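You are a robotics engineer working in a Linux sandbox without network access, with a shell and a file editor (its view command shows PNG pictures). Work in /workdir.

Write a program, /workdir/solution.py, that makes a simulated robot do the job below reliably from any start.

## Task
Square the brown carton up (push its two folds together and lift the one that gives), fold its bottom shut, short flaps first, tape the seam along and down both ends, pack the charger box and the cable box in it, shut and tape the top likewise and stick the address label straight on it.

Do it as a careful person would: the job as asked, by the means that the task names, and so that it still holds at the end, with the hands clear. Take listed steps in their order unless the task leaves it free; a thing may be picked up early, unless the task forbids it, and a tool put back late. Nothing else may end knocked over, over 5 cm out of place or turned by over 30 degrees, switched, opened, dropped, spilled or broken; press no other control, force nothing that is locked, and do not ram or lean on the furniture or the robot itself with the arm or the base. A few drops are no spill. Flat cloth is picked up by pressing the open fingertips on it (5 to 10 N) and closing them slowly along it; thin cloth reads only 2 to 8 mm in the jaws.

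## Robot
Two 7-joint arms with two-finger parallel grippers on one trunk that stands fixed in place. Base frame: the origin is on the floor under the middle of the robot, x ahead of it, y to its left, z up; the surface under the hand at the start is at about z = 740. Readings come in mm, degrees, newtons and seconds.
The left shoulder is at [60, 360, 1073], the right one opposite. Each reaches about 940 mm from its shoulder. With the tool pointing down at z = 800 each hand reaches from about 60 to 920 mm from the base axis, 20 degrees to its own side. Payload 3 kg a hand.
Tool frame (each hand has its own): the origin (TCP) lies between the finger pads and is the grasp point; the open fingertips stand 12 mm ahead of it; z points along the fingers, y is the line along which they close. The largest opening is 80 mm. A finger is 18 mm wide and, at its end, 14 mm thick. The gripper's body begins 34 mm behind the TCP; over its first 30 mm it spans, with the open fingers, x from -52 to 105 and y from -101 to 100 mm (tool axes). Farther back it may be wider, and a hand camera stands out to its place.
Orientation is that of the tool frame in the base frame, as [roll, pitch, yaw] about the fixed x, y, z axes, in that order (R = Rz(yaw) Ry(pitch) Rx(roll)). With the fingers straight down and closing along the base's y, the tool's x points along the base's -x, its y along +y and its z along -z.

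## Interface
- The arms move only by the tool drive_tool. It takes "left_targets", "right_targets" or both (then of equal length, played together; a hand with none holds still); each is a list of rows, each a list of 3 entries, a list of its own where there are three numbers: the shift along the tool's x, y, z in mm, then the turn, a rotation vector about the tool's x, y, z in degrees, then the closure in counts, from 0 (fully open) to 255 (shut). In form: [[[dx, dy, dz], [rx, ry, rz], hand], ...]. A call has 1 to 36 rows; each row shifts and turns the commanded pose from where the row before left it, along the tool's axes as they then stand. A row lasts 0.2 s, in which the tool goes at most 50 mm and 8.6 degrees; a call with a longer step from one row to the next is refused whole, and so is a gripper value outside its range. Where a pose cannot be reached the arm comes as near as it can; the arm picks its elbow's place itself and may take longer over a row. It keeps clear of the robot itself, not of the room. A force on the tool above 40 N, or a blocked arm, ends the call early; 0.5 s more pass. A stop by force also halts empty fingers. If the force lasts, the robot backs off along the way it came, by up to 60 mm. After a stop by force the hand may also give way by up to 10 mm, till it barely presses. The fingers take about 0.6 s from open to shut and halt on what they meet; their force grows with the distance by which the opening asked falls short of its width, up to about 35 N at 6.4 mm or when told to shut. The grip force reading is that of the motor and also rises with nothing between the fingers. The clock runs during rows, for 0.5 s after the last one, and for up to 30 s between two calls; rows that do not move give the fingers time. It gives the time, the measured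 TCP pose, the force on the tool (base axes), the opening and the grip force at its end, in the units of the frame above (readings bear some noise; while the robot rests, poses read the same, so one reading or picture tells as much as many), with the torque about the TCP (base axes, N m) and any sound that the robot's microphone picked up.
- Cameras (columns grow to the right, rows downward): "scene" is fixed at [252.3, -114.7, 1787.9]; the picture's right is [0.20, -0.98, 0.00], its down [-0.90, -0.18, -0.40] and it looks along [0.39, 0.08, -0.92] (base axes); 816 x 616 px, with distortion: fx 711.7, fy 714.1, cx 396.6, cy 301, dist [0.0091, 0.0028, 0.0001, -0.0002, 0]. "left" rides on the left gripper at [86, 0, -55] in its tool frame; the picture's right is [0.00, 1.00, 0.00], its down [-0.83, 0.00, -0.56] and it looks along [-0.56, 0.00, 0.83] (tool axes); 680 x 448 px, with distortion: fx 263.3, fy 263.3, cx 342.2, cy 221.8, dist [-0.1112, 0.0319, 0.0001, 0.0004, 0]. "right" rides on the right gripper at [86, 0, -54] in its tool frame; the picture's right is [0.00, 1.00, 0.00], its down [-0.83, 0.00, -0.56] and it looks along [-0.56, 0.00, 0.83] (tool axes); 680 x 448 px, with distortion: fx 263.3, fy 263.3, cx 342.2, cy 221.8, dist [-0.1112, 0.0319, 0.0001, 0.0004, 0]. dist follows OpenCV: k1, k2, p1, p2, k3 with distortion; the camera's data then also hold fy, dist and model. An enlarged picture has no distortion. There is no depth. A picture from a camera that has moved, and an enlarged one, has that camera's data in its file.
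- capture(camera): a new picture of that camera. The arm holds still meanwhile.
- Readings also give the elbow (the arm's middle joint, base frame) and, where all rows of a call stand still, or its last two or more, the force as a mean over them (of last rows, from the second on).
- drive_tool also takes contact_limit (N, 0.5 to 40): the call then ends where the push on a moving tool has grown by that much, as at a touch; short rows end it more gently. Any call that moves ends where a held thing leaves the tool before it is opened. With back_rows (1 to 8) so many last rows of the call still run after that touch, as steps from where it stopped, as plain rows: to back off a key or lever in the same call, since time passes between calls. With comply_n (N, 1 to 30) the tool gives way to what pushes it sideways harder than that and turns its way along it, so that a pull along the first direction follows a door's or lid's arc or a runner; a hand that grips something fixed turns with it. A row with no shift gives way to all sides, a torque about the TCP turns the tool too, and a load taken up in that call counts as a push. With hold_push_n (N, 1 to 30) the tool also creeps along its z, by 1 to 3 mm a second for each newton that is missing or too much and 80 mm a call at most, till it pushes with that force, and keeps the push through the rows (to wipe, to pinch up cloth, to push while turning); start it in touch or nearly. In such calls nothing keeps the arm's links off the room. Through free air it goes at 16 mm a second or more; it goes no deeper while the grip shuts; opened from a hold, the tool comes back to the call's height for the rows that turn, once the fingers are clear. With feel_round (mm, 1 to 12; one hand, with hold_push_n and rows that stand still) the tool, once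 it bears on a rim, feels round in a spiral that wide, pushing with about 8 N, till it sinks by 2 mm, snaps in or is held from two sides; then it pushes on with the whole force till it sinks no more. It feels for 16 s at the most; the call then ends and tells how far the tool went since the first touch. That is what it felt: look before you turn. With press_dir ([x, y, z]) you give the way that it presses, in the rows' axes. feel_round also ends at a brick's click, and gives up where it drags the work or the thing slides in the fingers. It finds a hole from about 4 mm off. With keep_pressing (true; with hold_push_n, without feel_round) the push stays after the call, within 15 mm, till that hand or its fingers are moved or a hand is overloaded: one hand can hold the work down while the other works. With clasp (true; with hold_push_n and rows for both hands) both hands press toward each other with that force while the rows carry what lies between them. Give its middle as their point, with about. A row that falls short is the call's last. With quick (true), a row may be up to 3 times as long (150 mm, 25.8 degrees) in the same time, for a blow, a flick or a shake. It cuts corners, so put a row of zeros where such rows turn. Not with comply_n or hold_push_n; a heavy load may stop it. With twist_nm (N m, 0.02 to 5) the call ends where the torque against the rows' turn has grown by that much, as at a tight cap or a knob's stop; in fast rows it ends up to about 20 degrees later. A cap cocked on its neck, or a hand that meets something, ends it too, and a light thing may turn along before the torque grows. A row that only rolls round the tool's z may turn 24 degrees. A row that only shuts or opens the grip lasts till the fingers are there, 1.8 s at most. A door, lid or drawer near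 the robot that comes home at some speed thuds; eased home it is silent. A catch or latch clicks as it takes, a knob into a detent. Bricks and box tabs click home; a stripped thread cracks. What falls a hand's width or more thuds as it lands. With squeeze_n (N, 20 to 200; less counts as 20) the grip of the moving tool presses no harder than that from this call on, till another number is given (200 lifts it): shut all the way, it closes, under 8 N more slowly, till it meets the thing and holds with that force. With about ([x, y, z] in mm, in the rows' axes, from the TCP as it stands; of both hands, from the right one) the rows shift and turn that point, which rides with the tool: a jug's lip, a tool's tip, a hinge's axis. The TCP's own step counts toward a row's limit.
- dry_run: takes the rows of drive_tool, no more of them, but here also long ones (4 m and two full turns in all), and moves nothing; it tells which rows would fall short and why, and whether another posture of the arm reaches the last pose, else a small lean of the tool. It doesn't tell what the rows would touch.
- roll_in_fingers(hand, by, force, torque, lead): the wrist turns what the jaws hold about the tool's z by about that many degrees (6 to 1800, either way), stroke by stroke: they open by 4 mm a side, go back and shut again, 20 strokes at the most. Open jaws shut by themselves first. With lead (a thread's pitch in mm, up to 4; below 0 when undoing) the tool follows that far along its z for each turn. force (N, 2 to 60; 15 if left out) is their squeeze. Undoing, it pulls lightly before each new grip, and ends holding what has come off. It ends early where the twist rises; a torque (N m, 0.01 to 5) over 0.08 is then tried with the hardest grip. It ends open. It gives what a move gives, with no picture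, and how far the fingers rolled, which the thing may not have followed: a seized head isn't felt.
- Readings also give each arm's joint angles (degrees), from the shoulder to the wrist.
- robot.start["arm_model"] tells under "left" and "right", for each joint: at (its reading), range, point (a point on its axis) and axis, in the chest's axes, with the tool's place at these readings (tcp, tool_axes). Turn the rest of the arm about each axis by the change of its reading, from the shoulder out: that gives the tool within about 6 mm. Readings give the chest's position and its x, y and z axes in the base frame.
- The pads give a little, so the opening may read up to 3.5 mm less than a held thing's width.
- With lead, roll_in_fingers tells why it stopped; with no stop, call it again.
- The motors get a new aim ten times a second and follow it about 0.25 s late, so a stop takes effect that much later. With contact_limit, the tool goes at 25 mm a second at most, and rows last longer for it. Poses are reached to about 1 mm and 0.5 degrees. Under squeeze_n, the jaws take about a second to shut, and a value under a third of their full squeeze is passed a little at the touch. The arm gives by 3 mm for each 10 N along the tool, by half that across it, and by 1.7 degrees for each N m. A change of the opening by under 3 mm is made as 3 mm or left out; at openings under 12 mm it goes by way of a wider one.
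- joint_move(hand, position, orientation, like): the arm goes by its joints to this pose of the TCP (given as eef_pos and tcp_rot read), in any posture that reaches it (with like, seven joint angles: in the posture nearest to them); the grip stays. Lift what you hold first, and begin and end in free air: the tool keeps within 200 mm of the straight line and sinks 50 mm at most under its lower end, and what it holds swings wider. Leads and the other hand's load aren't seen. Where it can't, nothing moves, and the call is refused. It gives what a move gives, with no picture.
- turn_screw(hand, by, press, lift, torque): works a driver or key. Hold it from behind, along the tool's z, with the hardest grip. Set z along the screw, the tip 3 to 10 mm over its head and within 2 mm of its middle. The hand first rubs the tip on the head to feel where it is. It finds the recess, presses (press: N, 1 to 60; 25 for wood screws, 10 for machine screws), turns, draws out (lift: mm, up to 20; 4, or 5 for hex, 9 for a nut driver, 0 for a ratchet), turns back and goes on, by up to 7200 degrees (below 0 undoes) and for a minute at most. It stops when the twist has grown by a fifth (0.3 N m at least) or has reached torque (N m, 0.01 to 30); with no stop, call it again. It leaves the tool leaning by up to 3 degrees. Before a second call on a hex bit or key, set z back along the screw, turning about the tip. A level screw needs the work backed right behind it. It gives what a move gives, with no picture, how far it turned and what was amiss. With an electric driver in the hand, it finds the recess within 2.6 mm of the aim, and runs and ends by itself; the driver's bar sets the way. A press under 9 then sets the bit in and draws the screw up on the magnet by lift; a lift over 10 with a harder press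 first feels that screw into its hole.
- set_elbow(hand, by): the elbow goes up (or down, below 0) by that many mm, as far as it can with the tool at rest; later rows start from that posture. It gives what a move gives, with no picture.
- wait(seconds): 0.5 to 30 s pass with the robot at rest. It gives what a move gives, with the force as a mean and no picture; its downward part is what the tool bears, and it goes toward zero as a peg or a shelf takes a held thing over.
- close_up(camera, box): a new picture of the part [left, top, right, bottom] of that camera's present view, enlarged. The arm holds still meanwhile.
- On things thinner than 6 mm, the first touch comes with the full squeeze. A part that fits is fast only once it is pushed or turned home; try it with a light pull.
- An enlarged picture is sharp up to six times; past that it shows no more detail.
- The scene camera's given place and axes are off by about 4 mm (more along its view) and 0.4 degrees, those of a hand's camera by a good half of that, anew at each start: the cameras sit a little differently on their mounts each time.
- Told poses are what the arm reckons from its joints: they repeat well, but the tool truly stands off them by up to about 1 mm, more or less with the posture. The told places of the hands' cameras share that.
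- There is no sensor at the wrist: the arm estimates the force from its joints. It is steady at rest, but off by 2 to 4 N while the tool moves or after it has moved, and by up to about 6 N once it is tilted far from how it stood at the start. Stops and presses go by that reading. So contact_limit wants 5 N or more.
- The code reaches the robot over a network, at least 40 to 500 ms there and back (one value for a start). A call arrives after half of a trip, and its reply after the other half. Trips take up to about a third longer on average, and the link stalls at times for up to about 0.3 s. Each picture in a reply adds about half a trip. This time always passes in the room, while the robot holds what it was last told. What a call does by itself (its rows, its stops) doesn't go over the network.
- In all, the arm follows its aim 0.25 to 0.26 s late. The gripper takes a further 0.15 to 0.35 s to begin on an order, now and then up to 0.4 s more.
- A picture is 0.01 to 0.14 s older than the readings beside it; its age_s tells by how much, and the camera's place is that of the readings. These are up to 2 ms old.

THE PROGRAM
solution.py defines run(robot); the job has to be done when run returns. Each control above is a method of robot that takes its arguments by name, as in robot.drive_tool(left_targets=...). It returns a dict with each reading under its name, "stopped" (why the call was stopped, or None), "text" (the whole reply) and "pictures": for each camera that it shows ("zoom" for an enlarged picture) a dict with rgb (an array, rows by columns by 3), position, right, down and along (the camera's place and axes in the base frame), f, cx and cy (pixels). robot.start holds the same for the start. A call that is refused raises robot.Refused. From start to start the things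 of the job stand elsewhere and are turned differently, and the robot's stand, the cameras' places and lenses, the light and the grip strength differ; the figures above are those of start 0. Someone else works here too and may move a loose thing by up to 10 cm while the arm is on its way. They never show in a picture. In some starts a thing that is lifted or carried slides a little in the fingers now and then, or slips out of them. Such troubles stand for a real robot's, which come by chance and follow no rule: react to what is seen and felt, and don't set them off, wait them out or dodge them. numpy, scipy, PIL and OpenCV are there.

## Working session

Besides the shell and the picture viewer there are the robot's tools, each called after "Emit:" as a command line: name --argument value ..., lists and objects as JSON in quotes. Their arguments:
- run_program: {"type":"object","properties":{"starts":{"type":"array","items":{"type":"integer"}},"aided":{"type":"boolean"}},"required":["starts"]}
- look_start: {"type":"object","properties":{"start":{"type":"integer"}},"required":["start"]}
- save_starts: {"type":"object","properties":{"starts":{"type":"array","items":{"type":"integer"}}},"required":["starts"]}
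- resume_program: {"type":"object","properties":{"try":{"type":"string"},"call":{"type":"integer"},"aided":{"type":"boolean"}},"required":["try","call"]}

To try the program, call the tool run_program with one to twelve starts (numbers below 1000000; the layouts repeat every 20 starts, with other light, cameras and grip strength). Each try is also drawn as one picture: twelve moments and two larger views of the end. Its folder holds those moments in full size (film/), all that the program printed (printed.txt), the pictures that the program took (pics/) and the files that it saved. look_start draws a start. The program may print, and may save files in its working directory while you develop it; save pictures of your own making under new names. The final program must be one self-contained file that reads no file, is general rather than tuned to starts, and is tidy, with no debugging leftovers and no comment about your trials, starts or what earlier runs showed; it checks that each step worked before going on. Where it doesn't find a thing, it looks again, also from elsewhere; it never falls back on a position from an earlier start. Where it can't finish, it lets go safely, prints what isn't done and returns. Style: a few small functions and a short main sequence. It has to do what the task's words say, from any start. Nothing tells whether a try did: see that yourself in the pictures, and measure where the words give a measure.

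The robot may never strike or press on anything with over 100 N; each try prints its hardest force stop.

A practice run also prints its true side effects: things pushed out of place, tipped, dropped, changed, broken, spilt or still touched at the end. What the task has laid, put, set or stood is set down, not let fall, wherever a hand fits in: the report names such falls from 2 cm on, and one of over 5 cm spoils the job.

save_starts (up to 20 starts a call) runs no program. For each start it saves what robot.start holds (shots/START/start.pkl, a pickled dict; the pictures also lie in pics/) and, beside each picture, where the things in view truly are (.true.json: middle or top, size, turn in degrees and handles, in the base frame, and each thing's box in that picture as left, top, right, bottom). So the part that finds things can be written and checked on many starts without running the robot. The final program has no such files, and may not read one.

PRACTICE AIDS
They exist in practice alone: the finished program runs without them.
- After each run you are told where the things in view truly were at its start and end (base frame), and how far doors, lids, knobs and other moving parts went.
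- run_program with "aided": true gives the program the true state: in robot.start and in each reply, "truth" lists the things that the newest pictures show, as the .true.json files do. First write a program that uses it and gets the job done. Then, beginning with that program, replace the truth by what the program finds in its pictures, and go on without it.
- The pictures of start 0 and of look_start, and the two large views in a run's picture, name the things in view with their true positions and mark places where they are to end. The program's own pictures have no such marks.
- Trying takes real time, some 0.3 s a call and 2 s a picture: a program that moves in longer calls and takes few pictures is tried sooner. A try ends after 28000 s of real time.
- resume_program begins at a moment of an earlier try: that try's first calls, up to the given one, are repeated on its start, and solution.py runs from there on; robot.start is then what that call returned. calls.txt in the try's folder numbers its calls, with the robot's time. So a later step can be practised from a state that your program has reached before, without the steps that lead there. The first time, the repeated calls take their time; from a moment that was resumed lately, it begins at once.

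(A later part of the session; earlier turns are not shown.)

```bash
cd /workdir/dev; cat p/1_base.py
```

```text
"""Squares up, tapes, packs, shuts and labels the brown carton.

Lengths are in mm, angles in degrees, forces in N, all in the base frame.
A pose is a pair (position of the TCP, rotation matrix of the tool).
"""
import itertools
from contextlib import suppress

import cv2
import numpy as np
from scipy.optimize import minimize
from scipy.spatial.transform import Rotation

X, Y, Z = np.eye(3)
HANDS = {'left': 1, 'right': -1}
TABLE = 740.0
DOWN = np.diag([-1.0, 1.0, -1.0])
HOME = {'left': np.array([430.0, 330.0, 1120.0]), 'right': np.array([430.0, -380.0, 1120.0])}
EASY_POSTURE = [0, -30, 0, 145, 0, 65, 0]

# The carton: half its inner length and width, its card, its flaps, and how far the
# hinges of the long and the short flaps lie from the middle of the walls.
HALF_LENGTH, HALF_WIDTH, CARD, FLAP = 100.0, 70.0, 3.0, 71.0
LONG_HINGE, SHORT_HINGE = 50.5, 47.0
BOTTOM_UP, TOP_UP = LONG_HINGE + FLAP - 0.7, LONG_HINGE + CARD  # height of the walls' middle
BOXES = {'charger': (85.0, 52.0, 36.0), 'cable': (100.0, 48.0, 26.0)}
GUN_GRIP, GUN_NOSE = (-44.0, -16.0, 27.0), (147.0, -61.0, 0.0)  # in the frame of the lying gun
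ON_EDGE, ON_END = (90,), (270,)  # the shapes of a gun and of a box that have fallen and stand upright
FOLDED = (50, 90)  # the shape of a carton whose flaps have all been folded and have sprung back
CAMERA = np.array([86.0, 0.0, -55.0])  # in the tool frame
ROLLER, ROLLER_RADIUS = np.array([-186.0, -35.5, 0.0]), 11.0  # in the tool frame
LABEL_LENGTH, LABEL_WIDTH, LABEL_TAB, FEEDER_HEIGHT = 114.0, 76.0, 37.0, 75.0


class Hitch(Exception):
    """A step did not go as it should."""


class OutOfReach(Hitch):
    """A hand fell well short of its pose."""


# ---------------------------------------------------------------- geometry

def sin(angle):
    return np.sin(np.radians(angle))


def cos(angle):
    return np.cos(np.radians(angle))


def wrap(angle, period=360):
    return (angle + period / 2) % period - period / 2


def heading(angle):
    return np.array([cos(angle), sin(angle), 0.0])


def spin(axis, angle):
    return Rotation.from_rotvec(np.asarray(axis) * angle, degrees=True).as_matrix()


def turn_between(start, end):
    return Rotation.from_matrix(start.T @ end).as_rotvec(degrees=True)


def tool_pose(point, fingers, camera, at=(0, 0, 0)):
    """The pose with the tool's z and x along the given ways and its point `at` on `point`."""
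    side = np.cross(fingers, camera)
    side /= np.linalg.norm(side)
    axes = np.column_stack([np.cross(side, fingers), side, fingers])
    return point - axes @ at, axes


def shifted(pose, by):
    return pose[0] + by, pose[1]


def reach(hand, point):
    """How far a point lies from a shoulder, seen from above."""
    return np.hypot(point[0] - 60, point[1] - 360 * HANDS[hand])


def lean_and_roll(hand, axes):
    """Splits a tool's turn from DOWN into a lean and a roll (camera inward is positive)."""
    across = np.cross(-Z, axes[:, 2])
    size = np.linalg.norm(across)
    lean = across / max(size, 1e-9) * np.degrees(np.arctan2(size, -axes[2, 2]))
    camera = spin(lean, -1) @ axes[:, 0]
    return lean, np.degrees(np.arctan2(-HANDS[hand] * camera[1], -camera[0]))


class Place:
    """Where a thing stands on the table: u is its long way, v points to the left of that.

    `shape` holds angles: a tube's corner, an open carton's long and short flaps, or how far
    a small thing has tipped over about its long way.
    """

    def __init__(self, x, y, yaw, *shape):
        self.x, self.y, self.yaw, self.shape = x, y, yaw, shape
        self.u, self.v = heading(yaw), heading(yaw + 90)

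    def at(self, along=0.0, across=0.0, up=0.0):
        return np.array([self.x, self.y, TABLE + up]) + along * self.u + across * self.v

    def distance(self, other):
        return np.hypot(self.x - other.x, self.y - other.y)

    def is_at(self, other, mm, degrees):
        return self.distance(other) < mm and abs(wrap(self.yaw - other.yaw)) < degrees

    def tipped(self):
        return self.shape[0] > 0

    def gapes(self):
        return bool(self.shape) and self.shape[0] < 28

    def shaped(self, *shape):
        return Place(self.x, self.y, self.yaw, *shape)

    def moved(self, by):
        return Place(self.x + by[0], self.y + by[1], self.yaw, *self.shape)

    def turned(self, by):
        return Place(self.x, self.y, self.yaw + by, *self.shape)

    def facing(self, yaw):
        """The same place of a thing with like ends, with u the way that is nearer to yaw."""
        return self.turned(yaw - self.yaw + wrap(self.yaw - yaw, 180))


# Where the work is done: in easy reach of both arms, in front of the things at the back.
FLAT_STATION = Place(468, -110, -103)
FLAP_STATION = Place(505, -40, 80)
TAPE_STATION = Place(522, -30, -8)
LABEL_STATION = Place(490, -130, 0)
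LEFT_SIDING, RIGHT_SIDING = Place(490, 90, -8), Place(505, -165, 80)  # clear of a fallen gun or box
GUN_STATION = Place(545, -410, 0, 0)
PARKING = (Place(425, 245, 180, 0), Place(550, 245, 180, 0))
CLEAR_OF_FEEDER = -38 * X  # the left hand sticks out toward the label feeder as it turns the carton
HOLD = -55.0  # where along the seam the left hand holds the flaps down
ASIDE = 22.0  # how far to the side of the seam the label's middle goes


# ---------------------------------------------------------------- arms

class Arms:
    """Drives both hands along poses and keeps the last readings."""

    def __init__(self, robot):
        self.robot, self.reply, self.heard = robot, robot.start, ''
        self.aim = {hand: self.pose(hand) for hand in HANDS}
        self.gap = {hand: 80.0 for hand in HANDS}
        self.camera_offset = {hand: np.zeros(3) for hand in HANDS}
        self.table_tone = {}  # for each hand's camera
        self.put_back = {}  # for each hand: how to set down what it took last

    def pose(self, hand):
        axes = Rotation.from_euler('xyz', self.reply[hand + '_tcp_rot'], degrees=True)
        return np.array(self.reply[hand + '_eef_pos']), axes.as_matrix()

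    def opening(self, hand):
        return self.reply[hand + '_opening']

    def lift(self, hand):
        """The upward force on a hand."""
        return self.reply[hand + '_force'][2]

    def holds(self, hand):
        return self.gap[hand] == 0 and self.opening(hand) > 12

    def move(self, left=None, right=None, step=45.0, turn=8.0, rest=0, gap=None, **options):
        """Goes through a pose or a list of poses for each hand named, the hands in step."""
        paths = {hand: [self.aim[hand]] + (path if isinstance(path, list) else [path])
                 for hand, path in zip(HANDS, (left, right)) if path}
        rows = {hand: [] for hand in paths}
        for leg in range(1, max(map(len, paths.values()))):
            ends = {hand: (path + path[-1:] * leg)[leg - 1:leg + 1] for hand, path in paths.items()}
            count = int(np.ceil(max(max(np.linalg.norm(b[0] - a[0]) / step,
                                        np.linalg.norm(turn_between(a[1], b[1])) / turn, 0.5)
                                    for a, b in ends.values())))
            for hand, (a, b) in ends.items():
                rows[hand] += [(a[0] + (b[0] - a[0]) * part, a[1] @ spin(turn_between(a[1], b[1]), part))
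                               for part in np.arange(1, count + 1) / count]
        for hand in rows:
            rows[hand] += rows[hand][-1:] * rest
            self.gap[hand] = self.gap[hand] if gap is None else gap
        for first in range(0, len(rows[hand]), 36):
            self.drive({hand: poses[first:first + 36] for hand, poses in rows.items()}, dict(options))

    def drive(self, rows, order):
        """One call of drive_tool."""
        for hand, poses in rows.items():
            closure = int(round(255 * (1 - self.gap[hand] / 80)))
            order[hand + '_targets'] = [
                [(a[1].T @ (b[0] - a[0])).tolist(), turn_between(a[1], b[1]).tolist(), closure]
                for a, b in zip([self.aim[hand]] + poses, poses)]
        self.reply = self.robot.drive_tool(**order)
        self.aim.update({hand: poses[-1] for hand, poses in rows.items()})
        lines = self.reply['text'].split('\n')
        self.heard += ' '.join(line for line in lines if line.startswith('heard'))
        if self.reply['stopped']:
            self.aim = {hand: self.pose(hand) for hand in HANDS}
            raise Hitch(self.reply['stopped'])
        short = [hand for hand in rows if any(line.startswith(hand) and 'short by' in line for line in lines)]
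        self.aim.update({hand: self.pose(hand) for hand in short})
        for hand in short:
            (point, axes), wanted = self.aim[hand], rows[hand][-1]
            if np.linalg.norm(wanted[0] - point) > 12 or np.linalg.norm(turn_between(wanted[1], axes)) > 10:
                raise OutOfReach(f'the {hand} hand cannot reach')

    def fly(self, gap=None, step=45.0, **goals):
        """Goes through free air, each wrist rolling the way round that its joint allows."""
        ends, count = {}, 1
        for hand, (point, axes) in goals.items():
            lean, roll = lean_and_roll(hand, self.aim[hand][1])
            joint = self.reply[hand + '_joint angles'][6]
            start = np.r_[self.aim[hand][0], lean, joint + wrap(roll - joint)]
            lean, roll = lean_and_roll(hand, axes)
            way = np.r_[point, lean, wrap(roll + 55) - 55] - start
            ends[hand] = start, way
            count = max(count, np.linalg.norm(way[:3]) / step, np.linalg.norm(way[3:]) / 7.9)
        parts = np.linspace(0, 1, int(np.ceil(count)) + 1)[1:, None]
        self.move(gap=gap, **{
            hand: [(s[:3], spin(s[3:6], 1) @ spin(Z, HANDS[hand] * s[6]) @ DOWN) for s in start + parts * way]
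            for hand, (start, way) in ends.items()})

    def both(self, pairs, **how):
        """Moves through a list of (left pose, right pose)."""
        self.move(left=[pair[0] for pair in pairs], right=[pair[1] for pair in pairs], **how)

    def jaws(self, hand, gap, **options):
        """Opens or shuts the jaws. Their snap on a thing can trip the force stop, so they get a second go."""
        options.update({hand: self.aim[hand]}, gap=gap, rest=4)
        try:
            self.move(**options)
        except Hitch:
            self.move(**options)

    def lower(self, hand, pose, slowly=45.0):
        """Comes down on a pose, the last part by feel. Tells how far above it the hand met something."""
        self.move(step=30, rest=1, **{hand: shifted(pose, slowly * Z)})
        try:
            self.move(contact_limit=10, step=5, **{hand: pose})
        except Hitch as stop:
            if 'as was asked' not in str(stop):
                raise
            self.aim[hand] = shifted(pose, (self.aim[hand][0][2] - pose[0][2]) * Z)
        return self.aim[hand][0][2] - pose[0][2]

    def home(self, *hands):
        """Draws the hands back, and resets an arm that is off its aim or whose joints have crept."""
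        with suppress(OutOfReach):
            self.fly(**{hand: (HOME[hand], DOWN) for hand in hands or HANDS})
        for hand in hands or HANDS:
            if (np.abs(np.subtract(self.reply[hand + '_joint angles'], EASY_POSTURE)).max() > 28
                    or np.linalg.norm(self.pose(hand)[0] - HOME[hand]) > 2.5):
                self.reply = self.robot.joint_move(hand=hand, position=HOME[hand].tolist(),
                                                   orientation=[180, 0, 180], like=EASY_POSTURE)
                self.aim[hand] = HOME[hand], DOWN

    def withdraw(self):
        """Backs the hands off whatever they touch, sets down what they hold and draws them back."""
        self.reply = self.robot.wait(seconds=1)
        for hand in sorted(HANDS, key=lambda name: -self.aim[name][0][2]):
            for action in (self.back_off, self.set_down, self.let_go, self.home):
                with suppress(Hitch, self.robot.Refused):
                    action(hand)

    def back_off(self, hand):
        point, axes = self.aim[hand]
        if self.opening(hand) < 12:
            self.jaws(hand, 20)
        point = point + 10 * Z - (25 * axes[:, 2] if axes[2, 2] > -0.45 else 0)
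        self.move(step=20, **{hand: [(point, axes), (np.maximum(point, [0, -np.inf, TABLE + 280]), axes)]})

    def set_down(self, hand):
        if self.holds(hand):
            self.put_back[hand]()

    def let_go(self, hand):
        """What could not be put back is lowered where it is, till it touches something."""
        if self.holds(hand):
            point, axes = self.aim[hand]
            while point[2] > TABLE + 25 and self.lower(hand, (point := point - 20 * Z, axes), 20) < 1:
                pass
            self.jaws(hand, 80)
            self.back_off(hand)
```

```bash
cd /workdir/dev; sed -n 1,420p p/3_steps.py
```

```text
# ---------------------------------------------------------------- the two small boxes

def pick_box(arms, hand, name, box, offset, pitch, depth):
    """Takes a box `depth` under its top and `offset` along it, and lifts it. The camera is on its u side."""
    _, width, height = box_size(name, box)
    grasp = tool_pose(box.at(offset, 0, height - depth), box.u * sin(pitch) - Z * cos(pitch), box.u)
    arms.fly(gap=min(80, width + 24), **{hand: shifted(grasp, 100 * Z)})
    if arms.lower(hand, grasp, 50) > 2:
        raise Hitch(f'the fingers do not get round the {name} box')
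    confirm(arms, [hand], name, box)
    arms.jaws(hand, 0)
    arms.put_back[hand] = lambda: set_box_down(arms, hand, grasp)
    if abs(arms.opening(hand) - width) > 6:
        raise Hitch(f'the {name} box is not in the jaws')
    arms.move(step=25, **{hand: shifted(grasp, 90 * Z)})
    return grasp


def set_box_down(arms, hand, pose, above=90.0):
    arms.fly(**{hand: shifted(pose, above * Z)})
    if arms.lower(hand, pose, 30) > 25:
        raise Hitch('something is in the way of the box')
    arms.jaws(hand, arms.opening(hand) + 17)
    arms.move(step=30, **{hand: shifted(pose, above * Z)})


def lay_box_flat(arms, hand, name, box, spot):
    """Takes a box that stands on end, stands it aslant and lets it pivot in the jaws till it lies at the spot."""
    thickness, _, length = box_size(name, box)
    pick_box(arms, hand, name, box.facing(180), 0, -30, 16)
    edge = spot.at(length / 2)
    first, *path = [tool_pose(edge + spin(spot.v, -angle) @ (thickness / 2 * spot.u + (length - 16) * Z), -Z, spot.u)
                    for angle in range(30, 91, 4)]
    arms.fly(**{hand: shifted(first, 80 * Z)})
    arms.lower(hand, first)
    arms.move(rest=1, **{hand: path})
    arms.jaws(hand, 80)
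    arms.move(step=30, **{hand: shifted(path[-1], 110 * Z)})


def grasp_room(box, offset, label):
    """How far the hand's body and camera would stay from the label feeder at this grasp."""
    points = [box.at(offset + side, across) for side in (-19, 19) for across in (-101, -60, 60, 101)]
    points += [box.at(offset + 107), box.at(offset - 52)]
    local = np.array([[(p - label.at(14)) @ label.u, (p - label.at(14)) @ label.v] for p in points])
    return (np.abs(local) - [72, 60]).max(axis=1).min()


def park_box(arms, seen):
    """Moves a box that is still in the way to the left, to the spot that the other one leaves free."""
    for name in BOXES:
        seen[name] = look(arms, 'left', name, Place(520, 180, 0), farther=260) or seen[name]
    choices = [(name, other, spot) for name, other in itertools.permutations(BOXES) for spot in PARKING
               if not any(seen[name].facing(180).is_at(place, 15, 15) for place in PARKING)]
    if not choices:
        return
    name, _, spot = max(choices, key=lambda choice: seen[choice[1]].distance(choice[2]))
    hand = 'left' if reach('left', seen[name].at()) < 780 else 'right'
    if hand == 'right':
        arms.fly(left=(HOME['left'] + 260 * Y, DOWN))
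    box = seen[name] = locate(arms, hand, name, seen[name])
    grasps = [(box.turned(flip), offset) for flip in (0, 180) for offset in (0, -15, 15, -30, 30)]
    box, offset = max(grasps, key=lambda grasp: min(grasp_room(*grasp, seen['label']), 25)
                      - abs(grasp[1]) / 10 - 12 * grasp[0].u[0])
    if box.shape == ON_END:
        lay_box_flat(arms, hand, name, box, spot)
    else:
        grasp = pick_box(arms, hand, name, box, offset, 0, 6)
        set_box_down(arms, hand, tool_pose(spot.at(offset, 0, grasp[0][2] - TABLE), -Z, spot.u))
    arms.home('right')
    seen[name] = locate(arms, 'left', name, spot)
    if not seen[name].facing(180).is_at(spot, 15, 15):
        raise Hitch(f'the {name} box is not where it was set down')
    arms.home('left')


def pack_box(arms, seen, name, on=None):
    """Lays a box crosswise in the carton, on its floor or on the other box.

    The hand's body stays above the rim, so a box that has to go deeper is held by one
    end, slanting, and is let go when its other end is down.
    """
    floor = TOP_UP - SHORT_HINGE + CARD / 2 + (box_size(on, seen[on])[2] if on else 0)
    carton = seen['carton'] = locate(arms, 'left', 'open', seen['carton'], TOP_UP)
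    if snap(arms, 'left').has_inside(name, seen[name], carton, floor):
        return
    box = look(arms, 'left', name, seen[name])
    if not box or box.y - carton.y < 250:
        carton = slide_carton(arms, seen, TOP_UP, RIGHT_SIDING)
    box = seen[name] = locate(arms, 'left', name, box or seen[name]).facing(180)
    if box.shape == ON_END:
        spot = max(PARKING, key=seen['cable'].distance) if name == 'charger' else min(PARKING, key=box.distance)
        lay_box_flat(arms, 'left', name, box, spot)
        box = seen[name] = locate(arms, 'left', name, spot).facing(180)
    length, _, height = box_size(name, box)
    level = max(floor + height + 2, TOP_UP + SHORT_HINGE - 33)
    lever = length / 2 + 22 if on else length - 10
    slant = next(a for a in range(60) if lever * sin(a) + (height + 2) * cos(a) >= level - floor - 0.01)
    grasp = pick_box(arms, 'left', name, box, length / 2 - lever, slant + 6, -1)
    arms.move(left=shifted(grasp, 240 * Z))
    set_box_down(arms, 'left', tool_pose(carton.at(0, -10, level), carton.v * sin(6) - Z * cos(6), carton.v), 200)
    if not snap(arms, 'left').has_inside(name, box, carton, floor):
        raise Hitch(f'the {name} box is not in the carton')


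# ---------------------------------------------------------------- squaring and turning the carton

def bear_down(arms, hand, force, free=0.0):
    """Lowers a hand in small steps till it presses with about that force, and tells by how much."""
    depth = 0.0
    while arms.lift(hand) - free < force - 3:
        step = min(4, 0.28 * (force + free - arms.lift(hand)))
        depth += step
        if depth > 28:
            raise Hitch('there is nothing to press on')
        arms.move(rest=2, **{hand: shifted(arms.aim[hand], -step * Z)})
    return depth


def close_in(arms, pairs, kind, carton, middle=0.0):
    """Brings both hands up to the carton by feel, and looks whether it is still there."""
    arms.both(pairs, step=10, contact_limit=12)
    confirm(arms, HANDS, kind, carton, middle)


def slide_path(place, goal, point, camera):
    """The poses of a hand that holds a thing from above, shifts it to the goal and turns it there.

    The hand's camera points `camera` degrees off the thing's long way, or the opposite way.
    """
    turn = np.clip(wrap(goal.yaw - place.yaw), -90, 90)
    halfway = place.yaw + turn / 2
    camera = 255 + wrap(halfway + camera - 255, 180) - halfway
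    places = [place] + [Place(goal.x, goal.y, place.yaw + part) for part in np.linspace(0, turn, 2 + int(abs(turn) / 8))]
    return [tool_pose(spot.at(*point), -Z, heading(spot.yaw + camera)) for spot in places]


def drag(arms, carton, goal, top=7.0, camera=90):
    """Slides the carton over the table under the right hand's open fingertips."""
    start, *path = slide_path(carton, goal, (0, 0, top + 12), camera)
    arms.fly(right=shifted(start, 110 * Z), gap=80)
    arms.move(right=shifted(start, 45 * Z), step=30, rest=1)
    free = arms.lift('right')
    arms.move(right=[shifted(start, height * Z) for height in (25, 12, 5, 0)], rest=1)
    depth = bear_down(arms, 'right', 14, free)
    arms.move(right=[shifted(pose, -depth * Z) for pose in path], step=15, turn=4, rest=1)
    arms.move(right=shifted(path[-1], 110 * Z))


def bring(arms, seen, name, kind, goal, slide):
    """Slides the flat carton or the tape gun till it lies at the goal."""
    for _ in range(7):
        place = seen[name] = locate(arms, 'right', kind, seen[name])
        if place.is_at(goal, 15, 6) and place.shape != ON_EDGE:
            return place
        slide(arms, place, goal)
        seen[name] = goal
    raise Hitch(f'the {name} does not follow the fingers')


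def check_cameras(arms, seen):
    flat = bring(arms, seen, 'carton', 'flat', FLAT_STATION, drag)
    arms.home('right')
    calibrate(arms, 'left', flat)
    arms.home('left')
    calibrate(arms, 'right', flat)


def square_up(arms, seen):
    """Pushes the two folds together and lifts the right one, far past square, so that it stays."""
    tube = seen['carton'].shape and locate(arms, 'right', 'tube', seen['carton'])
    if not tube or tube.shape[0] < 10:
        seen['carton'] = seen['carton'].shaped()
        flat = bring(arms, seen, 'carton', 'flat', FLAT_STATION, drag)
        tube = Place(*flat.at(-70)[:2], flat.yaw, 2)
    seen['carton'] = tube
    u, edge, first = tube.u, (-9, 0, 12), tube.shape[0]

    def opened(angle, off=0.0, up=0.0):
        """The right hand follows its fold; the left leans back from the rising wall and then gives way."""
        tilt = np.interp(angle, [25, 45], [2, 30])
        push = np.interp(angle, [8, 25, 45, 78, 100, 112], [11, 3, 4, 2, -38, -170]) - off
        rise = np.interp(angle, [20, 35, 82, 95, 112], [1.6, 3, 3, 40, 100]) + 18 * sin(tilt)
        left = tool_pose(tube.at(push - HALF_LENGTH, 0, rise + up), u * sin(tilt) - Z * cos(tilt), -u, edge)
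        push = np.interp(angle, [8, 25, 45, 65, 80, 100, 125], [11, 6, 4, 3.5, 5, 5, 2]) - off
        return left, shifted(on_fold(angle, push), up * Z)

    def on_fold(angle, push):
        hinge = tube.at(HALF_LENGTH, 0, CARD + np.interp(angle, [2, 12], [0.8, 0]))
        return tool_pose(hinge + (2 * HALF_WIDTH - push) * (u * cos(angle) + Z * sin(angle)), -Z, u, edge)

    left, right = opened(first, 23, 120)
    arms.fly(left=left, right=right, gap=50)
    close_in(arms, [opened(first, 23)], 'tube', tube)
    arms.both([opened(first)], step=3, rest=1)
    angles = np.interp(np.arange(1, 41), [0, 8, 16, 24, 32, 40], [2, 16, 45, 80, 110, 133])
    for part in np.split(angles, [24]):
        arms.both([opened(max(angle, first)) for angle in part])
    arms.robot.wait(seconds=8)
    arms.move(right=[on_fold(angle, np.interp(angle, [90, 120], [-4, 0])) for angle in np.linspace(130, 78, 14)])
    arms.both([(shifted(arms.aim['left'], 160 * Z), shifted(arms.aim['right'], 70 * u + 110 * Z))])
    arms.home('left')
    tube = seen['carton'] = locate(arms, 'right', 'tube', tube)
    if abs(tube.shape[0] - 90) > 15:
        raise Hitch('the carton does not stay square')


def tip_over(arms, seen, after, start, end, axis, half, outline, rolls, leans, skew=0.0):
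    """Clasps the carton between the fingertips of both hands and turns it about `axis`, to stand at `after`.

    The clasp goes from `start` to above `end`. `outline` holds the carton's corners as seen
    from the clasp; `rolls` and `leans` are the hands' first and last roll and lean.
    """
    def clasp(point, part, gap):
        turn = spin(axis, part * (rolls[1] - rolls[0]))
        lean = np.interp(part, [0, 1], leans)
        turn = turn @ spin(np.cross(axis, Z), skew)
        camera = turn @ spin(axis, rolls[0]) @ Z
        return [tool_pose(point + side * axis * (half + gap + 9 * abs(sin(lean))),
                          -side * turn @ axis * cos(lean) - camera * sin(lean), camera, (0, 0, 12))
                for side in (1, -1)]

    def carried(part, lift):
        point = start + (end - start) * part
        point[2] = TABLE + lift - min((spin(axis, part * (rolls[1] - rolls[0])) @ c)[2] for c in outline)
        return point

    left, right = clasp(start + 130 * Z, 0, 60)
    arms.fly(left=left, right=right, gap=50)
    close_in(arms, [clasp(start, 0, 40), clasp(start, 0, 12)], 'tube' if seen['carton'].shape else 'shut',
             seen['carton'], BOTTOM_UP)
    arms.both([clasp(start, 0, -6)], step=4, rest=1)
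    turning = [clasp(carried(part, 8), part, -6) for part in np.linspace(0, 1, 1 + (rolls[1] - rolls[0]) // 5)]
    arms.both(turning[:-7])
    seen['carton'] = after  # from here on it would land that way up
    arms.both(turning[-7:])
    arms.both([clasp(carried(1, -1), 1, -6)], step=4, rest=1)
    arms.both([clasp(carried(1, -1), 1, 12)], step=6)
    arms.both([clasp(carried(1, 50), 1, 30), clasp(carried(1, 170), 1, 80)])
    arms.home()


def stand_bottom_up(arms, seen):
    if len(seen['carton'].shape) == 1:
        tube = seen['carton'] = locate(arms, 'right', 'tube', seen['carton'])
        skew = 90 - tube.shape[0]
        grip = tube.at(97 * sin(skew) / cos(skew), -15, 100)
        outline = [tube.v * (along + 15) + Z * (up - 100) for along in (-122, 122) for up in (0, 143)]
        middle = FLAP_STATION.at() + CLEAR_OF_FEEDER
        middle += tube.u * ((grip - middle) @ tube.u)
        tip_over(arms, seen, Place(*middle[:2], tube.yaw + 180, 0, 0), grip, middle + 28 * tube.v,
                 -tube.u, HALF_LENGTH + CARD, outline, (-30, 60), (15, 5), skew)
    seen['carton'] = locate(arms, 'left', 'open', seen['carton'], BOTTOM_UP)


def turn_over(arms, seen):
    if not seen['carton'].shape:
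        carton = slide_carton(arms, seen, BOTTOM_UP, TAPE_STATION)
        outline = [carton.u * along + Z * (up - 105) for along in (-103, 103) for up in (0, BOTTOM_UP + TOP_UP)]
        middle = carton.at() + CLEAR_OF_FEEDER
        tip_over(arms, seen, Place(*middle[:2], carton.yaw, 0, 0), carton.at(up=105), middle,
                 carton.v, HALF_WIDTH + CARD, outline, (-180, 0), (-15, 15))
    seen['carton'] = locate(arms, 'left', 'open', seen['carton'], TOP_UP)


# ---------------------------------------------------------------- flaps

def on_flap(hinge, out, angle, radius, off=0.0):
    """A point `off` outside a flap's inner face; the flap's angle is 0 upright and 90 shut."""
    return hinge + radius * (Z * cos(angle) - out * sin(angle)) + off * (out * cos(angle) + Z * sin(angle))


def fingertip(point, out, tilt, edge):
    """The pose of a hand that leans outward by `tilt`, with an edge of its fingertips on `point`."""
    return tool_pose(point, -out * sin(tilt) - Z * cos(tilt), out * cos(tilt) - Z * sin(tilt), (edge, 0, 12))


def hinges(carton, middle, long):
    """For the left hand and the right: the middle of its flap's hinge, and the way out from there."""
    out, half, up = (carton.v, HALF_WIDTH, LONG_HINGE) if long else (carton.u, HALF_LENGTH, SHORT_HINGE)
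    return [(carton.at(up=middle + up) + side * half * out, side * out) for side in (1, -1)]


def spread_flaps(arms, seen, middle, long):
    """Bends two opposite flaps outward, so that they stay out of the way."""
    carton = seen['carton'] = locate(arms, 'left', 'open', seen['carton'], middle)
    far = -95 if long else -60

    def pair(angle, radius, tilt, off):
        return [fingertip(on_flap(hinge, out, angle, radius, off), out, tilt, 9)
                for hinge, out in hinges(carton, middle, long)]

    left, right = pair(0, 150, 35, 40)
    arms.fly(left=left, right=right, gap=0)
    close_in(arms, [pair(0, 100, 35, -15), pair(0, 50, 35, -22)], 'open', carton, middle)
    arms.both([pair(angle, 50, np.interp(angle, [-90, -20], [5, 35]), np.interp(angle, [-30, 0], [0, -15]))
               for angle in np.linspace(0, far, 9)[1:]] + [pair(far + 35, 60, 5, -5), pair(-30, 170, 5, 0)])
    arms.home()
    expected = carton.shaped(far / 2, 0) if long else carton.shaped(carton.shape[0], far / 2)
    carton = seen['carton'] = locate(arms, 'left', 'open', expected, middle)
    if carton.shape[0 if long else 1] > far / 4:
        raise Hitch('the flaps do not stay open')


def fold_short_flaps(arms, seen, middle):
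    """Folds the short flaps in, far past shut, so that they stay shut."""
    carton = seen['carton'] = locate(arms, 'left', 'open', seen['carton'], middle)
    if carton.distance(FLAP_STATION) > 70:
        carton = slide_carton(arms, seen, middle, FLAP_STATION)
    first = -80

    def pair(angle, lift=0.0):
        def point(hinge, out):
            if angle < 0:
                return on_flap(hinge, out, angle, FLAP, CARD) - 20 * Z
            return on_flap(hinge, out, angle, np.interp(angle, [80, 100], [50, 32]), CARD)
        return [fingertip(point(hinge, out) + lift * Z, out, np.interp(angle, [90, 140], [10, 0]),
                          np.interp(angle, [75, 85], [-9, 9])) for hinge, out in hinges(carton, middle, False)]

    left, right = pair(first, 90)
    arms.fly(left=left, right=right, gap=0)
    close_in(arms, [pair(first)], 'open', carton, middle)
    arms.both([pair(angle) for angle in np.r_[np.arange(first + 9, 165, 9.3), 168]], rest=13)
    arms.both([pair(150), pair(120), pair(90, 5), pair(30, 90)])
    arms.home()
    seen['carton'] = locate(arms, 'left', 'open', carton.shaped(carton.shape[0], 90), middle)
    if seen['carton'].shape[1] < 30:
        raise Hitch('the short flaps do not stay shut')


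def swing(arms, seen, middle, goal):
    """Pinches a spread long flap with the right hand and slides the carton round to `goal`."""
    carton = seen['carton'] = locate(arms, 'left', 'open', seen['carton'], middle)
    arms.home('left')
    hinge, out = hinges(carton, middle, True)[1]
    point = on_flap(hinge, out, carton.shape[0], 54, CARD / 2)
    up = on_flap(0, out, carton.shape[0], 1)
    grasp = tool_pose(point, -up, -carton.u)
    arms.fly(right=tool_pose(point + 120 * Z, -Z, -carton.u), gap=50)
    arms.move(right=[shifted(grasp, 30 * up + 8 * Z), grasp], step=10, contact_limit=12)
    confirm(arms, ['right'], 'open', carton, middle)
    arms.jaws('right', 0)
    if not 1 < arms.opening('right') < 7:
        raise Hitch('the flap is not in the jaws')
    turn = wrap(goal.yaw - carton.yaw)
    arms.move(rest=1, right=[(carton.at(up=1) + (goal.at() - carton.at()) * part
                              + spin(Z, turn * part) @ (point - carton.at()), spin(Z, turn * part) @ grasp[1])
                             for part in np.linspace(0, 1, 14)[1:]])
    arms.jaws('right', 50)
    point, axes = arms.aim['right']
    arms.move(right=(point - 30 * axes[:, 2] + 8 * Z, axes))
    arms.fly(right=tool_pose(point + 120 * Z, -Z, axes[:, 0]))
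    arms.home('right')
    seen['carton'] = locate(arms, 'left', 'open', Place(goal.x, goal.y, goal.yaw, *carton.shape), middle)
    if not seen['carton'].is_at(goal, 22, 8):
        raise Hitch('the carton did not follow the hand')


def on_top(carton, middle, along, across, up, side=1):
    """The pose of a fingertip on the shut flaps, the hand leaning far out to its side."""
    return fingertip(carton.at(along, across, middle + TOP_UP + up), side * carton.v, 55, 9)


def fold_long_flaps(arms, seen, middle):
    """Shuts the long flaps and leaves the left hand pressing on the seam."""
    carton = seen['carton']
    first = min(carton.shape[0], 20) - 12

    def pair(angle, gap=0.0, lift=0.0):
        poses = []
        for (hinge, out), last in zip(hinges(carton, middle, True), (48, 34)):
            hinge = hinge + HOLD * carton.u
            point = (on_flap(hinge, out, angle, FLAP, CARD) - 20 * Z if angle < 0 else
                     on_flap(hinge, out, angle, np.interp(angle, [0, 40, 90], [51, 49, last]), CARD))
            poses.append(fingertip(point + gap * out + lift * Z, out, np.interp(angle, [0, 80], [0, 55]),
                                   np.interp(angle, [40, 65], [-9, 9])))
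        return poses

    left, right = pair(first, 15, 100)
    arms.fly(left=left, right=right, gap=0)
    close_in(arms, [pair(first, 15)], 'open', carton, middle)
    arms.both([pair(angle) for angle in np.linspace(first, 92, 16)])
    seen['carton'] = carton.shaped(*FOLDED)
    arms.move(left=[on_top(carton, middle, HOLD, across, up) for across, up in ((22, 2), (-6, 2), (-6, -7))],
              right=on_top(carton, middle, HOLD, -36, -3, -1), step=8, rest=1)
    arms.move(right=[on_top(carton, middle, HOLD, -50, 20, -1), on_top(carton, middle, HOLD, -140, 130, -1)])
    bear_down(arms, 'left', 21)
    arms.home('right')


def hold_beside_seam(arms, seen, middle):
    """Leaves the left hand pressing on a carton that is taped in part: on the tape itself it would slip."""
    carton = seen['carton']
    arms.fly(left=on_top(carton, middle, HOLD, 55, 90), gap=0)
    arms.move(left=[on_top(carton, middle, HOLD, 38, up) for up in (20, 6)], step=10, contact_limit=12)
    arms.move(left=on_top(carton, middle, HOLD, 38, -5), rest=1)
    bear_down(arms, 'left', 21)


# ---------------------------------------------------------------- tape

def gun_grasp(gun, up=0.0):
    return tool_pose(gun.at(*GUN_GRIP) + up * Z, -Z, -gun.u)


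def gun_rising(angle):
    """The hand's pose as the gun stands up on its nose: held level, it would sag in the jaws."""
    nose, turn = GUN_STATION.at(*GUN_NOSE), spin(heading(GUN_STATION.yaw + 25), angle)
    point, axes = gun_grasp(GUN_STATION, 2)
    return nose + turn @ (point - nose), turn @ axes


def grip_gun(arms, gun, grasp, squeeze, width=22):
    arms.fly(right=shifted(grasp, 120 * Z), gap=min(width + 48, 80))
    if arms.lower('right', grasp, 60) > 2:
        raise Hitch('the fingers do not get round the tape gun')
    if gun.shape != ON_EDGE:
        confirm(arms, ['right'], 'gun', gun)
```

```bash
cd /workdir/dev; sed -n 420,701p p/3_steps.py
```

```text
        confirm(arms, ['right'], 'gun', gun)
    arms.jaws('right', 0, squeeze_n=squeeze)
    arms.put_back['right'] = lambda: None
    if abs(arms.opening('right') - width) > 4 + width / 20:
        arms.jaws('right', 80)
        raise Hitch('the tape gun is not in the jaws')


def take_gun(arms, seen):
    """Grips the lying gun. Where it lay is kept as its "gun rest" for as long as it is away from there."""
    gun = seen['gun'] = locate(arms, 'right', 'gun', seen['gun'])
    if gun.tipped():
        raise Hitch('the tape gun does not lie the right way up')
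    grip_gun(arms, gun, gun_grasp(gun), 30)
    if handle_angle(arms) < -30:
        arms.jaws('right', 70)
        raise Hitch('the end of the handle is not under the camera')
    seen.setdefault('gun rest', gun)
    arms.put_back['right'] = lambda: lower_gun(arms, seen)
    return gun


def raise_gun(arms, seen):
    """Takes the gun, stands it up and tells how far it has sagged in the jaws, in degrees."""
    gun = take_gun(arms, seen)
    level = handle_angle(arms)
    arms.move(right=[gun_grasp(gun, 2), gun_grasp(GUN_STATION, 2)], step=20, turn=5)
    seen['gun'] = GUN_STATION
    arms.move(right=[gun_rising(angle) for angle in range(5, 71, 5)] + [shifted(gun_rising(70), 35 * Z)], step=25)
    return handle_angle(arms) - level


def lower_gun(arms, seen):
    arms.move(right=shifted(gun_rising(70), 45 * Z), step=35, turn=6)
    arms.move(right=[shifted(gun_rising(70), 25 * Z), shifted(gun_rising(66), 8 * Z)]
              + [gun_rising(angle) for angle in range(60, -1, -5)], step=25)
    return_gun(arms, seen)


def return_gun(arms, seen):
    """Slides the held gun back to where it lay."""
    rest = seen['gun rest']
    arms.move(right=[gun_grasp(rest, 2), gun_grasp(rest)], step=20, turn=5)
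    arms.jaws('right', 70)
    arms.move(right=gun_grasp(rest, 150))
    confirm(arms, ['right'], 'gun', rest)
    seen['gun'] = seen.pop('gun rest')
    arms.home('right')


def slide_gun(arms, gun, goal):
    """Slides the gun by its handle, or by its roll where it stands on edge or the handle is too far off."""
    if gun.shape == ON_EDGE:
        return tip_gun(arms, gun, goal)
    if gun.at(-90)[0] > 690:
        return drag(arms, Place(*gun.at(38)[:2], 0), goal, 56, 0)
    start, *path = slide_path(gun, goal, (-90, GUN_GRIP[1] * (-1 if gun.tipped() else 1), GUN_GRIP[2]), 0)
    grip_gun(arms, gun, start, 30)
    arms.move(right=[shifted(pose, 2 * Z) for pose in path], step=20, turn=5)
    arms.jaws('right', 70)
    arms.move(right=shifted(path[-1], 150 * Z))


def tip_gun(arms, gun, goal):
    """Takes a gun that stands on edge by its roll, slides it to the goal and tips it on to its side."""
    pitch = np.interp(reach('right', gun.at()), [710, 740, 780, 840], [20, 0, 0, 20 * gun.u[0]])  # off the raised nose
    grasp = tool_pose(gun.at(-12, 0, 95), gun.u * sin(pitch) - Z * cos(pitch), gun.facing(180).u)
    try:
        grip_gun(arms, gun, grasp, 30, 53)
    except Hitch:  # it leans, or its nose is in the way: the hand bears on it lightly and draws it over
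        way = goal.at() - gun.at(0, 80)
        arms.move(right=shifted(arms.aim['right'], 120 * way / np.linalg.norm(way)), step=6, hold_push_n=8)
        arms.aim['right'] = arms.pose('right')
        raise
    point, axes = shifted(grasp, goal.at() - gun.at() + 25 * gun.v)
    edge = goal.at()
    arms.move(right=[shifted(grasp, 2 * Z), (point + 2 * Z, axes)], step=20)
    arms.move(right=[(edge + spin(gun.u, angle) @ (point - edge), spin(gun.u, angle) @ axes)
                     for angle in range(0, 56, 5)])
    arms.jaws('right', 80)
    point, axes = arms.aim['right']
    arms.move(right=[(point - 35 * axes[:, 2], axes), (point - 50 * axes[:, 2] + 120 * Z, axes)], step=15)
    arms.home('right')


def flip_gun(arms, gun):
    """Lifts the upside-down gun lightly by the end of its handle, so that it swings nose down, and lays it over."""
    length = 278.0
    nose = gun.at(length - 128, -GUN_GRIP[1], 0)

    def swung(angle, pull, lean, way):
        """The hand's pose when the gun stands on its nose at that angle, with the camera toward the nose or away."""
        point = nose + gun.u * (pull - length * cos(angle)) + Z * (length * sin(angle) + GUN_GRIP[2] * cos(angle))
        return tool_pose(point, gun.u * sin(lean) - Z * cos(lean), way * gun.u)

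    grip_gun(arms, gun, swung(0, 0, 0, 1), 20)
    arms.move(right=[swung(angle, -angle / 2, 0, 1) for angle in range(5, 76, 5)], step=25)
    arms.move(right=shifted(swung(90, -100, 0, 1), 30 * Z), step=20)
    arms.fly(right=shifted(swung(90, -60, 0, -1), 30 * Z))
    arms.move(right=shifted(swung(90, -60, 50, -1), 30 * Z), turn=5)
    arms.move(right=[swung(angle, np.interp(angle, [0, 60, 85], [-30, 10, -10]), angle * 50 / 85, -1)
                     for angle in range(85, -1, -5)], step=20, rest=1)
    arms.jaws('right', 70)
    arms.move(right=shifted(arms.aim['right'], 150 * Z))


def recover_gun(arms, seen, middle):
    """Gets a gun that has slipped out of the hand back to where it lay, the right way up."""
    gun = look(arms, 'right', 'gun', Place(620, -280, 0), farther=200)
    if not gun or gun.distance(seen['carton']) < 290:
        slide_carton(arms, seen, middle, LEFT_SIDING)
        arms.home('left')
    seen['gun'] = gun or GUN_STATION
    gun = bring(arms, seen, 'gun', 'gun', GUN_STATION, slide_gun)
    if gun.tipped():
        flip_gun(arms, gun)
    take_gun(arms, seen)
    return_gun(arms, seen)


def slide_carton(arms, seen, middle, goal):
    """Moves the carton to the goal, by an open flap or by its shut or half shut ones."""
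    for _ in range(4):
        shape = seen['carton'].shape
        carton = locate(arms, 'left', 'open' if shape else 'shut', seen['carton'], middle)
        carton = seen['carton'] = carton.shaped(*shape) if shape == FOLDED else carton
        if carton.is_at(goal, 27, 10):
            return carton
        if carton.gapes():
            swing(arms, seen, middle, goal)
            continue
        arms.home('left')
        drag(arms, carton, goal, middle + TOP_UP, 0)
        arms.home('right')
        seen['carton'] = goal.shaped(*carton.shape)
    raise Hitch('the carton does not follow the fingers')


def roller_pose(carton, top, along, down, face, tilt, gap=0.0, wind=0.0):
    """The hand's pose that sets the gun's roller `gap` off the carton.

    `face` is the angle of the surface's normal: 0 on the far wall, 90 on top, 180 on the
    near wall. `tilt` is the angle from the way of travel along the top up to the gun's handle.
    Turning the hand on by `wind` pries the jaws apart, which presses the roller on like a spring.
    """
    normal = carton.u * cos(face) + Z * sin(face)
    roller = carton.at(along, 0, top - down) + normal * (ROLLER_RADIUS + gap)
    point, axes = tool_pose(roller, carton.v, Z * sin(tilt) - carton.u * cos(tilt), ROLLER)
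    return point, spin(carton.v, wind) @ axes


def lay_tape(arms, carton, middle, sag):
    """Rolls one strip up the far wall, along the seam and down the near wall, and cuts it."""
    top, end = middle + TOP_UP - 0.5, HALF_LENGTH + CARD
    far, upright, near, wind, low = 114, 92, 33, 11, top - 45
    track = Place(*carton.at(0, ROLLER[0] * sin(sag))[:2], carton.yaw)
    slid = 0.0  # how far the gun has slid out of the jaws

    def roll(*spots, step=10, aside=itertools.repeat(0)):
        poses = [roller_pose(track, top, *spot) for spot in spots]
        arms.move(right=[shifted(pose, slid * pose[1][:, 0] - off * track.v) for pose, off in zip(poses, aside)],
                  step=step, turn=6, rest=2)

    def hold(*spots):
        arms.move(left=[shifted(arms.aim['left'], 22 * Z)] + [on_top(carton, middle, *spot) for spot in spots],
                  step=15, rest=1)
        bear_down(arms, 'left', 23)

    arms.heard = ''
    roll((30, low, 0, 40), (30, low, 0, far), (end, 48, 0, far, 22), (end, 48, 0, far, 22),
         step=40, aside=(330, 300, 140, 0))
    more = np.interp(arms.reply['right_grip_force'], [21, 29], [7, 1])  # weak jaws are a softer spring
    roll((end, 48, 0, far, -2), (end, 48, 0, far, -2, wind + more), (end, 14, 0, far, -2, wind + more), step=6)
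    if 'rip' not in arms.heard:
        raise Hitch('the tape does not stick')
    roll((end, 14, 0, far, 0), (end, 10, 0, far, 8), (end, 0, 45, 108, 17), (end - 15, 0, 90, upright, 21))
    free = arms.lift('right')
    roll((end - 15, 0, 90, upright, 12), step=4)
    gap = 12 - bear_down(arms, 'right', 13, free)
    slid = max(arms.pose('right')[0][2] - roller_pose(track, top, 0, 0, 90, upright, 1)[0][2], 0)
    roll((HOLD + 103, 0, 90, upright, gap - slid))
    hold((HOLD, 50, 15), (-10, 52, 12), (-10, 52, -7))
    roll((8 - end, 0, 90, upright, gap - slid))
    roll(*[(8 - end, 0, 90, tilt, gap - slid + 2) for tilt in np.linspace(upright, near, 11)])
    hold((40, -4, 12), (40, -4, -7))
    roll((-end, 0, 100, near, 8), (-end, 0, 135, near, 16), (-end, 28, 180, near, 15))
    roll((-end, 28, 180, near, -2), (-end, 28, 180, near, -2, -wind), (-end, 57, 180, near, -2, -wind), step=6)
    roll((-end, 57, 180, 55, -2, -wind), (-end, 57, 180, 55, 0))
    roll((-end, 57, 180, 55, 20), (-end, 15, 180, 82, 26), (30, low, 0, 70), step=40, aside=(0, 125, 300))
    arms.move(left=[on_top(carton, middle, 40, -4, 25), on_top(carton, middle, 40, 160, 150)])


def shut_and_tape(arms, seen, middle):
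    """Shuts the long flaps and tapes them while the left hand holds them down, then looks at the tape."""
    if 'gun rest' in seen:
        recover_gun(arms, seen, middle)
    carton = slide_carton(arms, seen, middle, TAPE_STATION)
    gaps = 20 if carton.gapes() else tape_gaps(arms, carton, middle)
    if gaps:
        (fold_long_flaps if gaps > 6 else hold_beside_seam)(arms, seen, middle)
        seen['carton'] = carton.shaped(*FOLDED)
        sag = raise_gun(arms, seen)
        if abs(sag) > 9:
            raise Hitch('the tape gun has slipped in the jaws')
        bear_down(arms, 'left', 21)
        lay_tape(arms, carton, middle, max(sag, 0))
        lower_gun(arms, seen)
        carton = locate(arms, 'left', 'shut', carton.shaped(), middle)
        if tape_gaps(arms, carton, middle):
            raise Hitch('the tape does not cover the seam and both ends')
    seen['carton'] = carton.shaped()
    arms.home('left')


# ---------------------------------------------------------------- label

def pick_label(arms, seen):
    """Pinches the end that stands out from the feeder, bending it up about its crease."""
    label = seen['label'] = locate(arms, 'left', 'label', seen['label'])
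    fingers = label.u * cos(50) - Z * sin(50)
    crease = label.at(LABEL_TAB - LABEL_LENGTH / 2, 0, FEEDER_HEIGHT + 1)
    grasp = tool_pose(crease - 32 * fingers, fingers, label.v)
    back = shifted(grasp, -25 * label.u)
    arms.fly(left=shifted(back, 130 * Z), gap=80)
    arms.move(left=shifted(back, 30 * Z))
    arms.move(left=[back, grasp], step=10, contact_limit=12)
    confirm(arms, ['left'], 'label', label)
    arms.jaws('left', 0)
    arms.move(left=[shifted(grasp, 25 * Z - 15 * label.u), shifted(grasp, 170 * Z - 50 * label.u)], step=15)


def lay_label(arms, seen, carton):
    """Lays the label along the seam; the right hand pins it while the left comes off its glue."""
    def lay(along, up, slope):
        fingers = carton.u * cos(slope) - Z * sin(slope)
        edge = carton.at(along - LABEL_LENGTH / 2, ASIDE, 2 * TOP_UP + up)
        return tool_pose(edge - 32 * fingers, fingers, carton.v)

    def pin(*spots):
        return [on_top(carton, TOP_UP, *spot, -1) for spot in spots]

    arms.home('left')
    arms.fly(right=on_top(carton, TOP_UP, 70, -70, 90, -1), gap=0)
    arms.move(right=pin((70, -55, 15), (70, -55, 5)), step=10, contact_limit=12)
    arms.move(right=pin((70, -55, -4)))
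    arms.fly(left=view_pose('left', carton.at(0, 150, 2 * TOP_UP), 400))
    confirm(arms, HANDS, 'shut', carton, TOP_UP)
    pick_label(arms, seen)
    arms.fly(left=lay(66, 130, 42), step=30)
    arms.move(left=lay(66, 70, 42), step=20, rest=2)
    arms.move(left=[lay(64, 55, 44), lay(48, 30, 55), lay(38, 0, 62)], step=5, rest=2)
    arms.move(right=pin((70, -55, 9), (48, 0, 9), (48, 0, -5)), step=12, rest=1)
    arms.jaws('left', 14)
    arms.move(left=[lay(14, 3, 62), lay(0, 3, 62)], step=4)
    arms.move(left=lay(0, 60, 62))
    arms.move(right=pin((48, 0, 9), (48, -40, 25), (70, -170, 150)))
    arms.home('right')
    return Place(*carton.at(0, ASIDE)[:2], carton.yaw)


def label_on(arms, carton):
    label = look(arms, 'left', 'label', carton, 2 * TOP_UP - FEEDER_HEIGHT)
    return label if label and label.distance(carton) < 55 else None


def stick_label(arms, seen):
    """Lays the label on unless it lies there already, presses it down all along and looks at it."""
    def press(along, up):
        return tool_pose(label.at(along, 0, 2 * TOP_UP + up), -Z, -label.u, (0, 0, 12))

    carton = slide_carton(arms, seen, TOP_UP, LABEL_STATION)
    label = label_on(arms, carton) or lay_label(arms, seen, carton)
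    arms.fly(left=press(45, 40), gap=36)
    arms.move(left=[press(along, up) for along in (45, 22, 0, -22, -45) for up in (10, 1, -3.5, -3.5, 10)], step=12)
    arms.move(left=press(-45, 150))
    carton = seen['carton'] = locate(arms, 'left', 'shut', carton, TOP_UP)
    label = label_on(arms, carton)
    arms.home('left')
    if not label or abs(wrap(label.yaw - carton.yaw, 180)) > 8:
        raise Hitch('the label does not lie straight on the carton')
```

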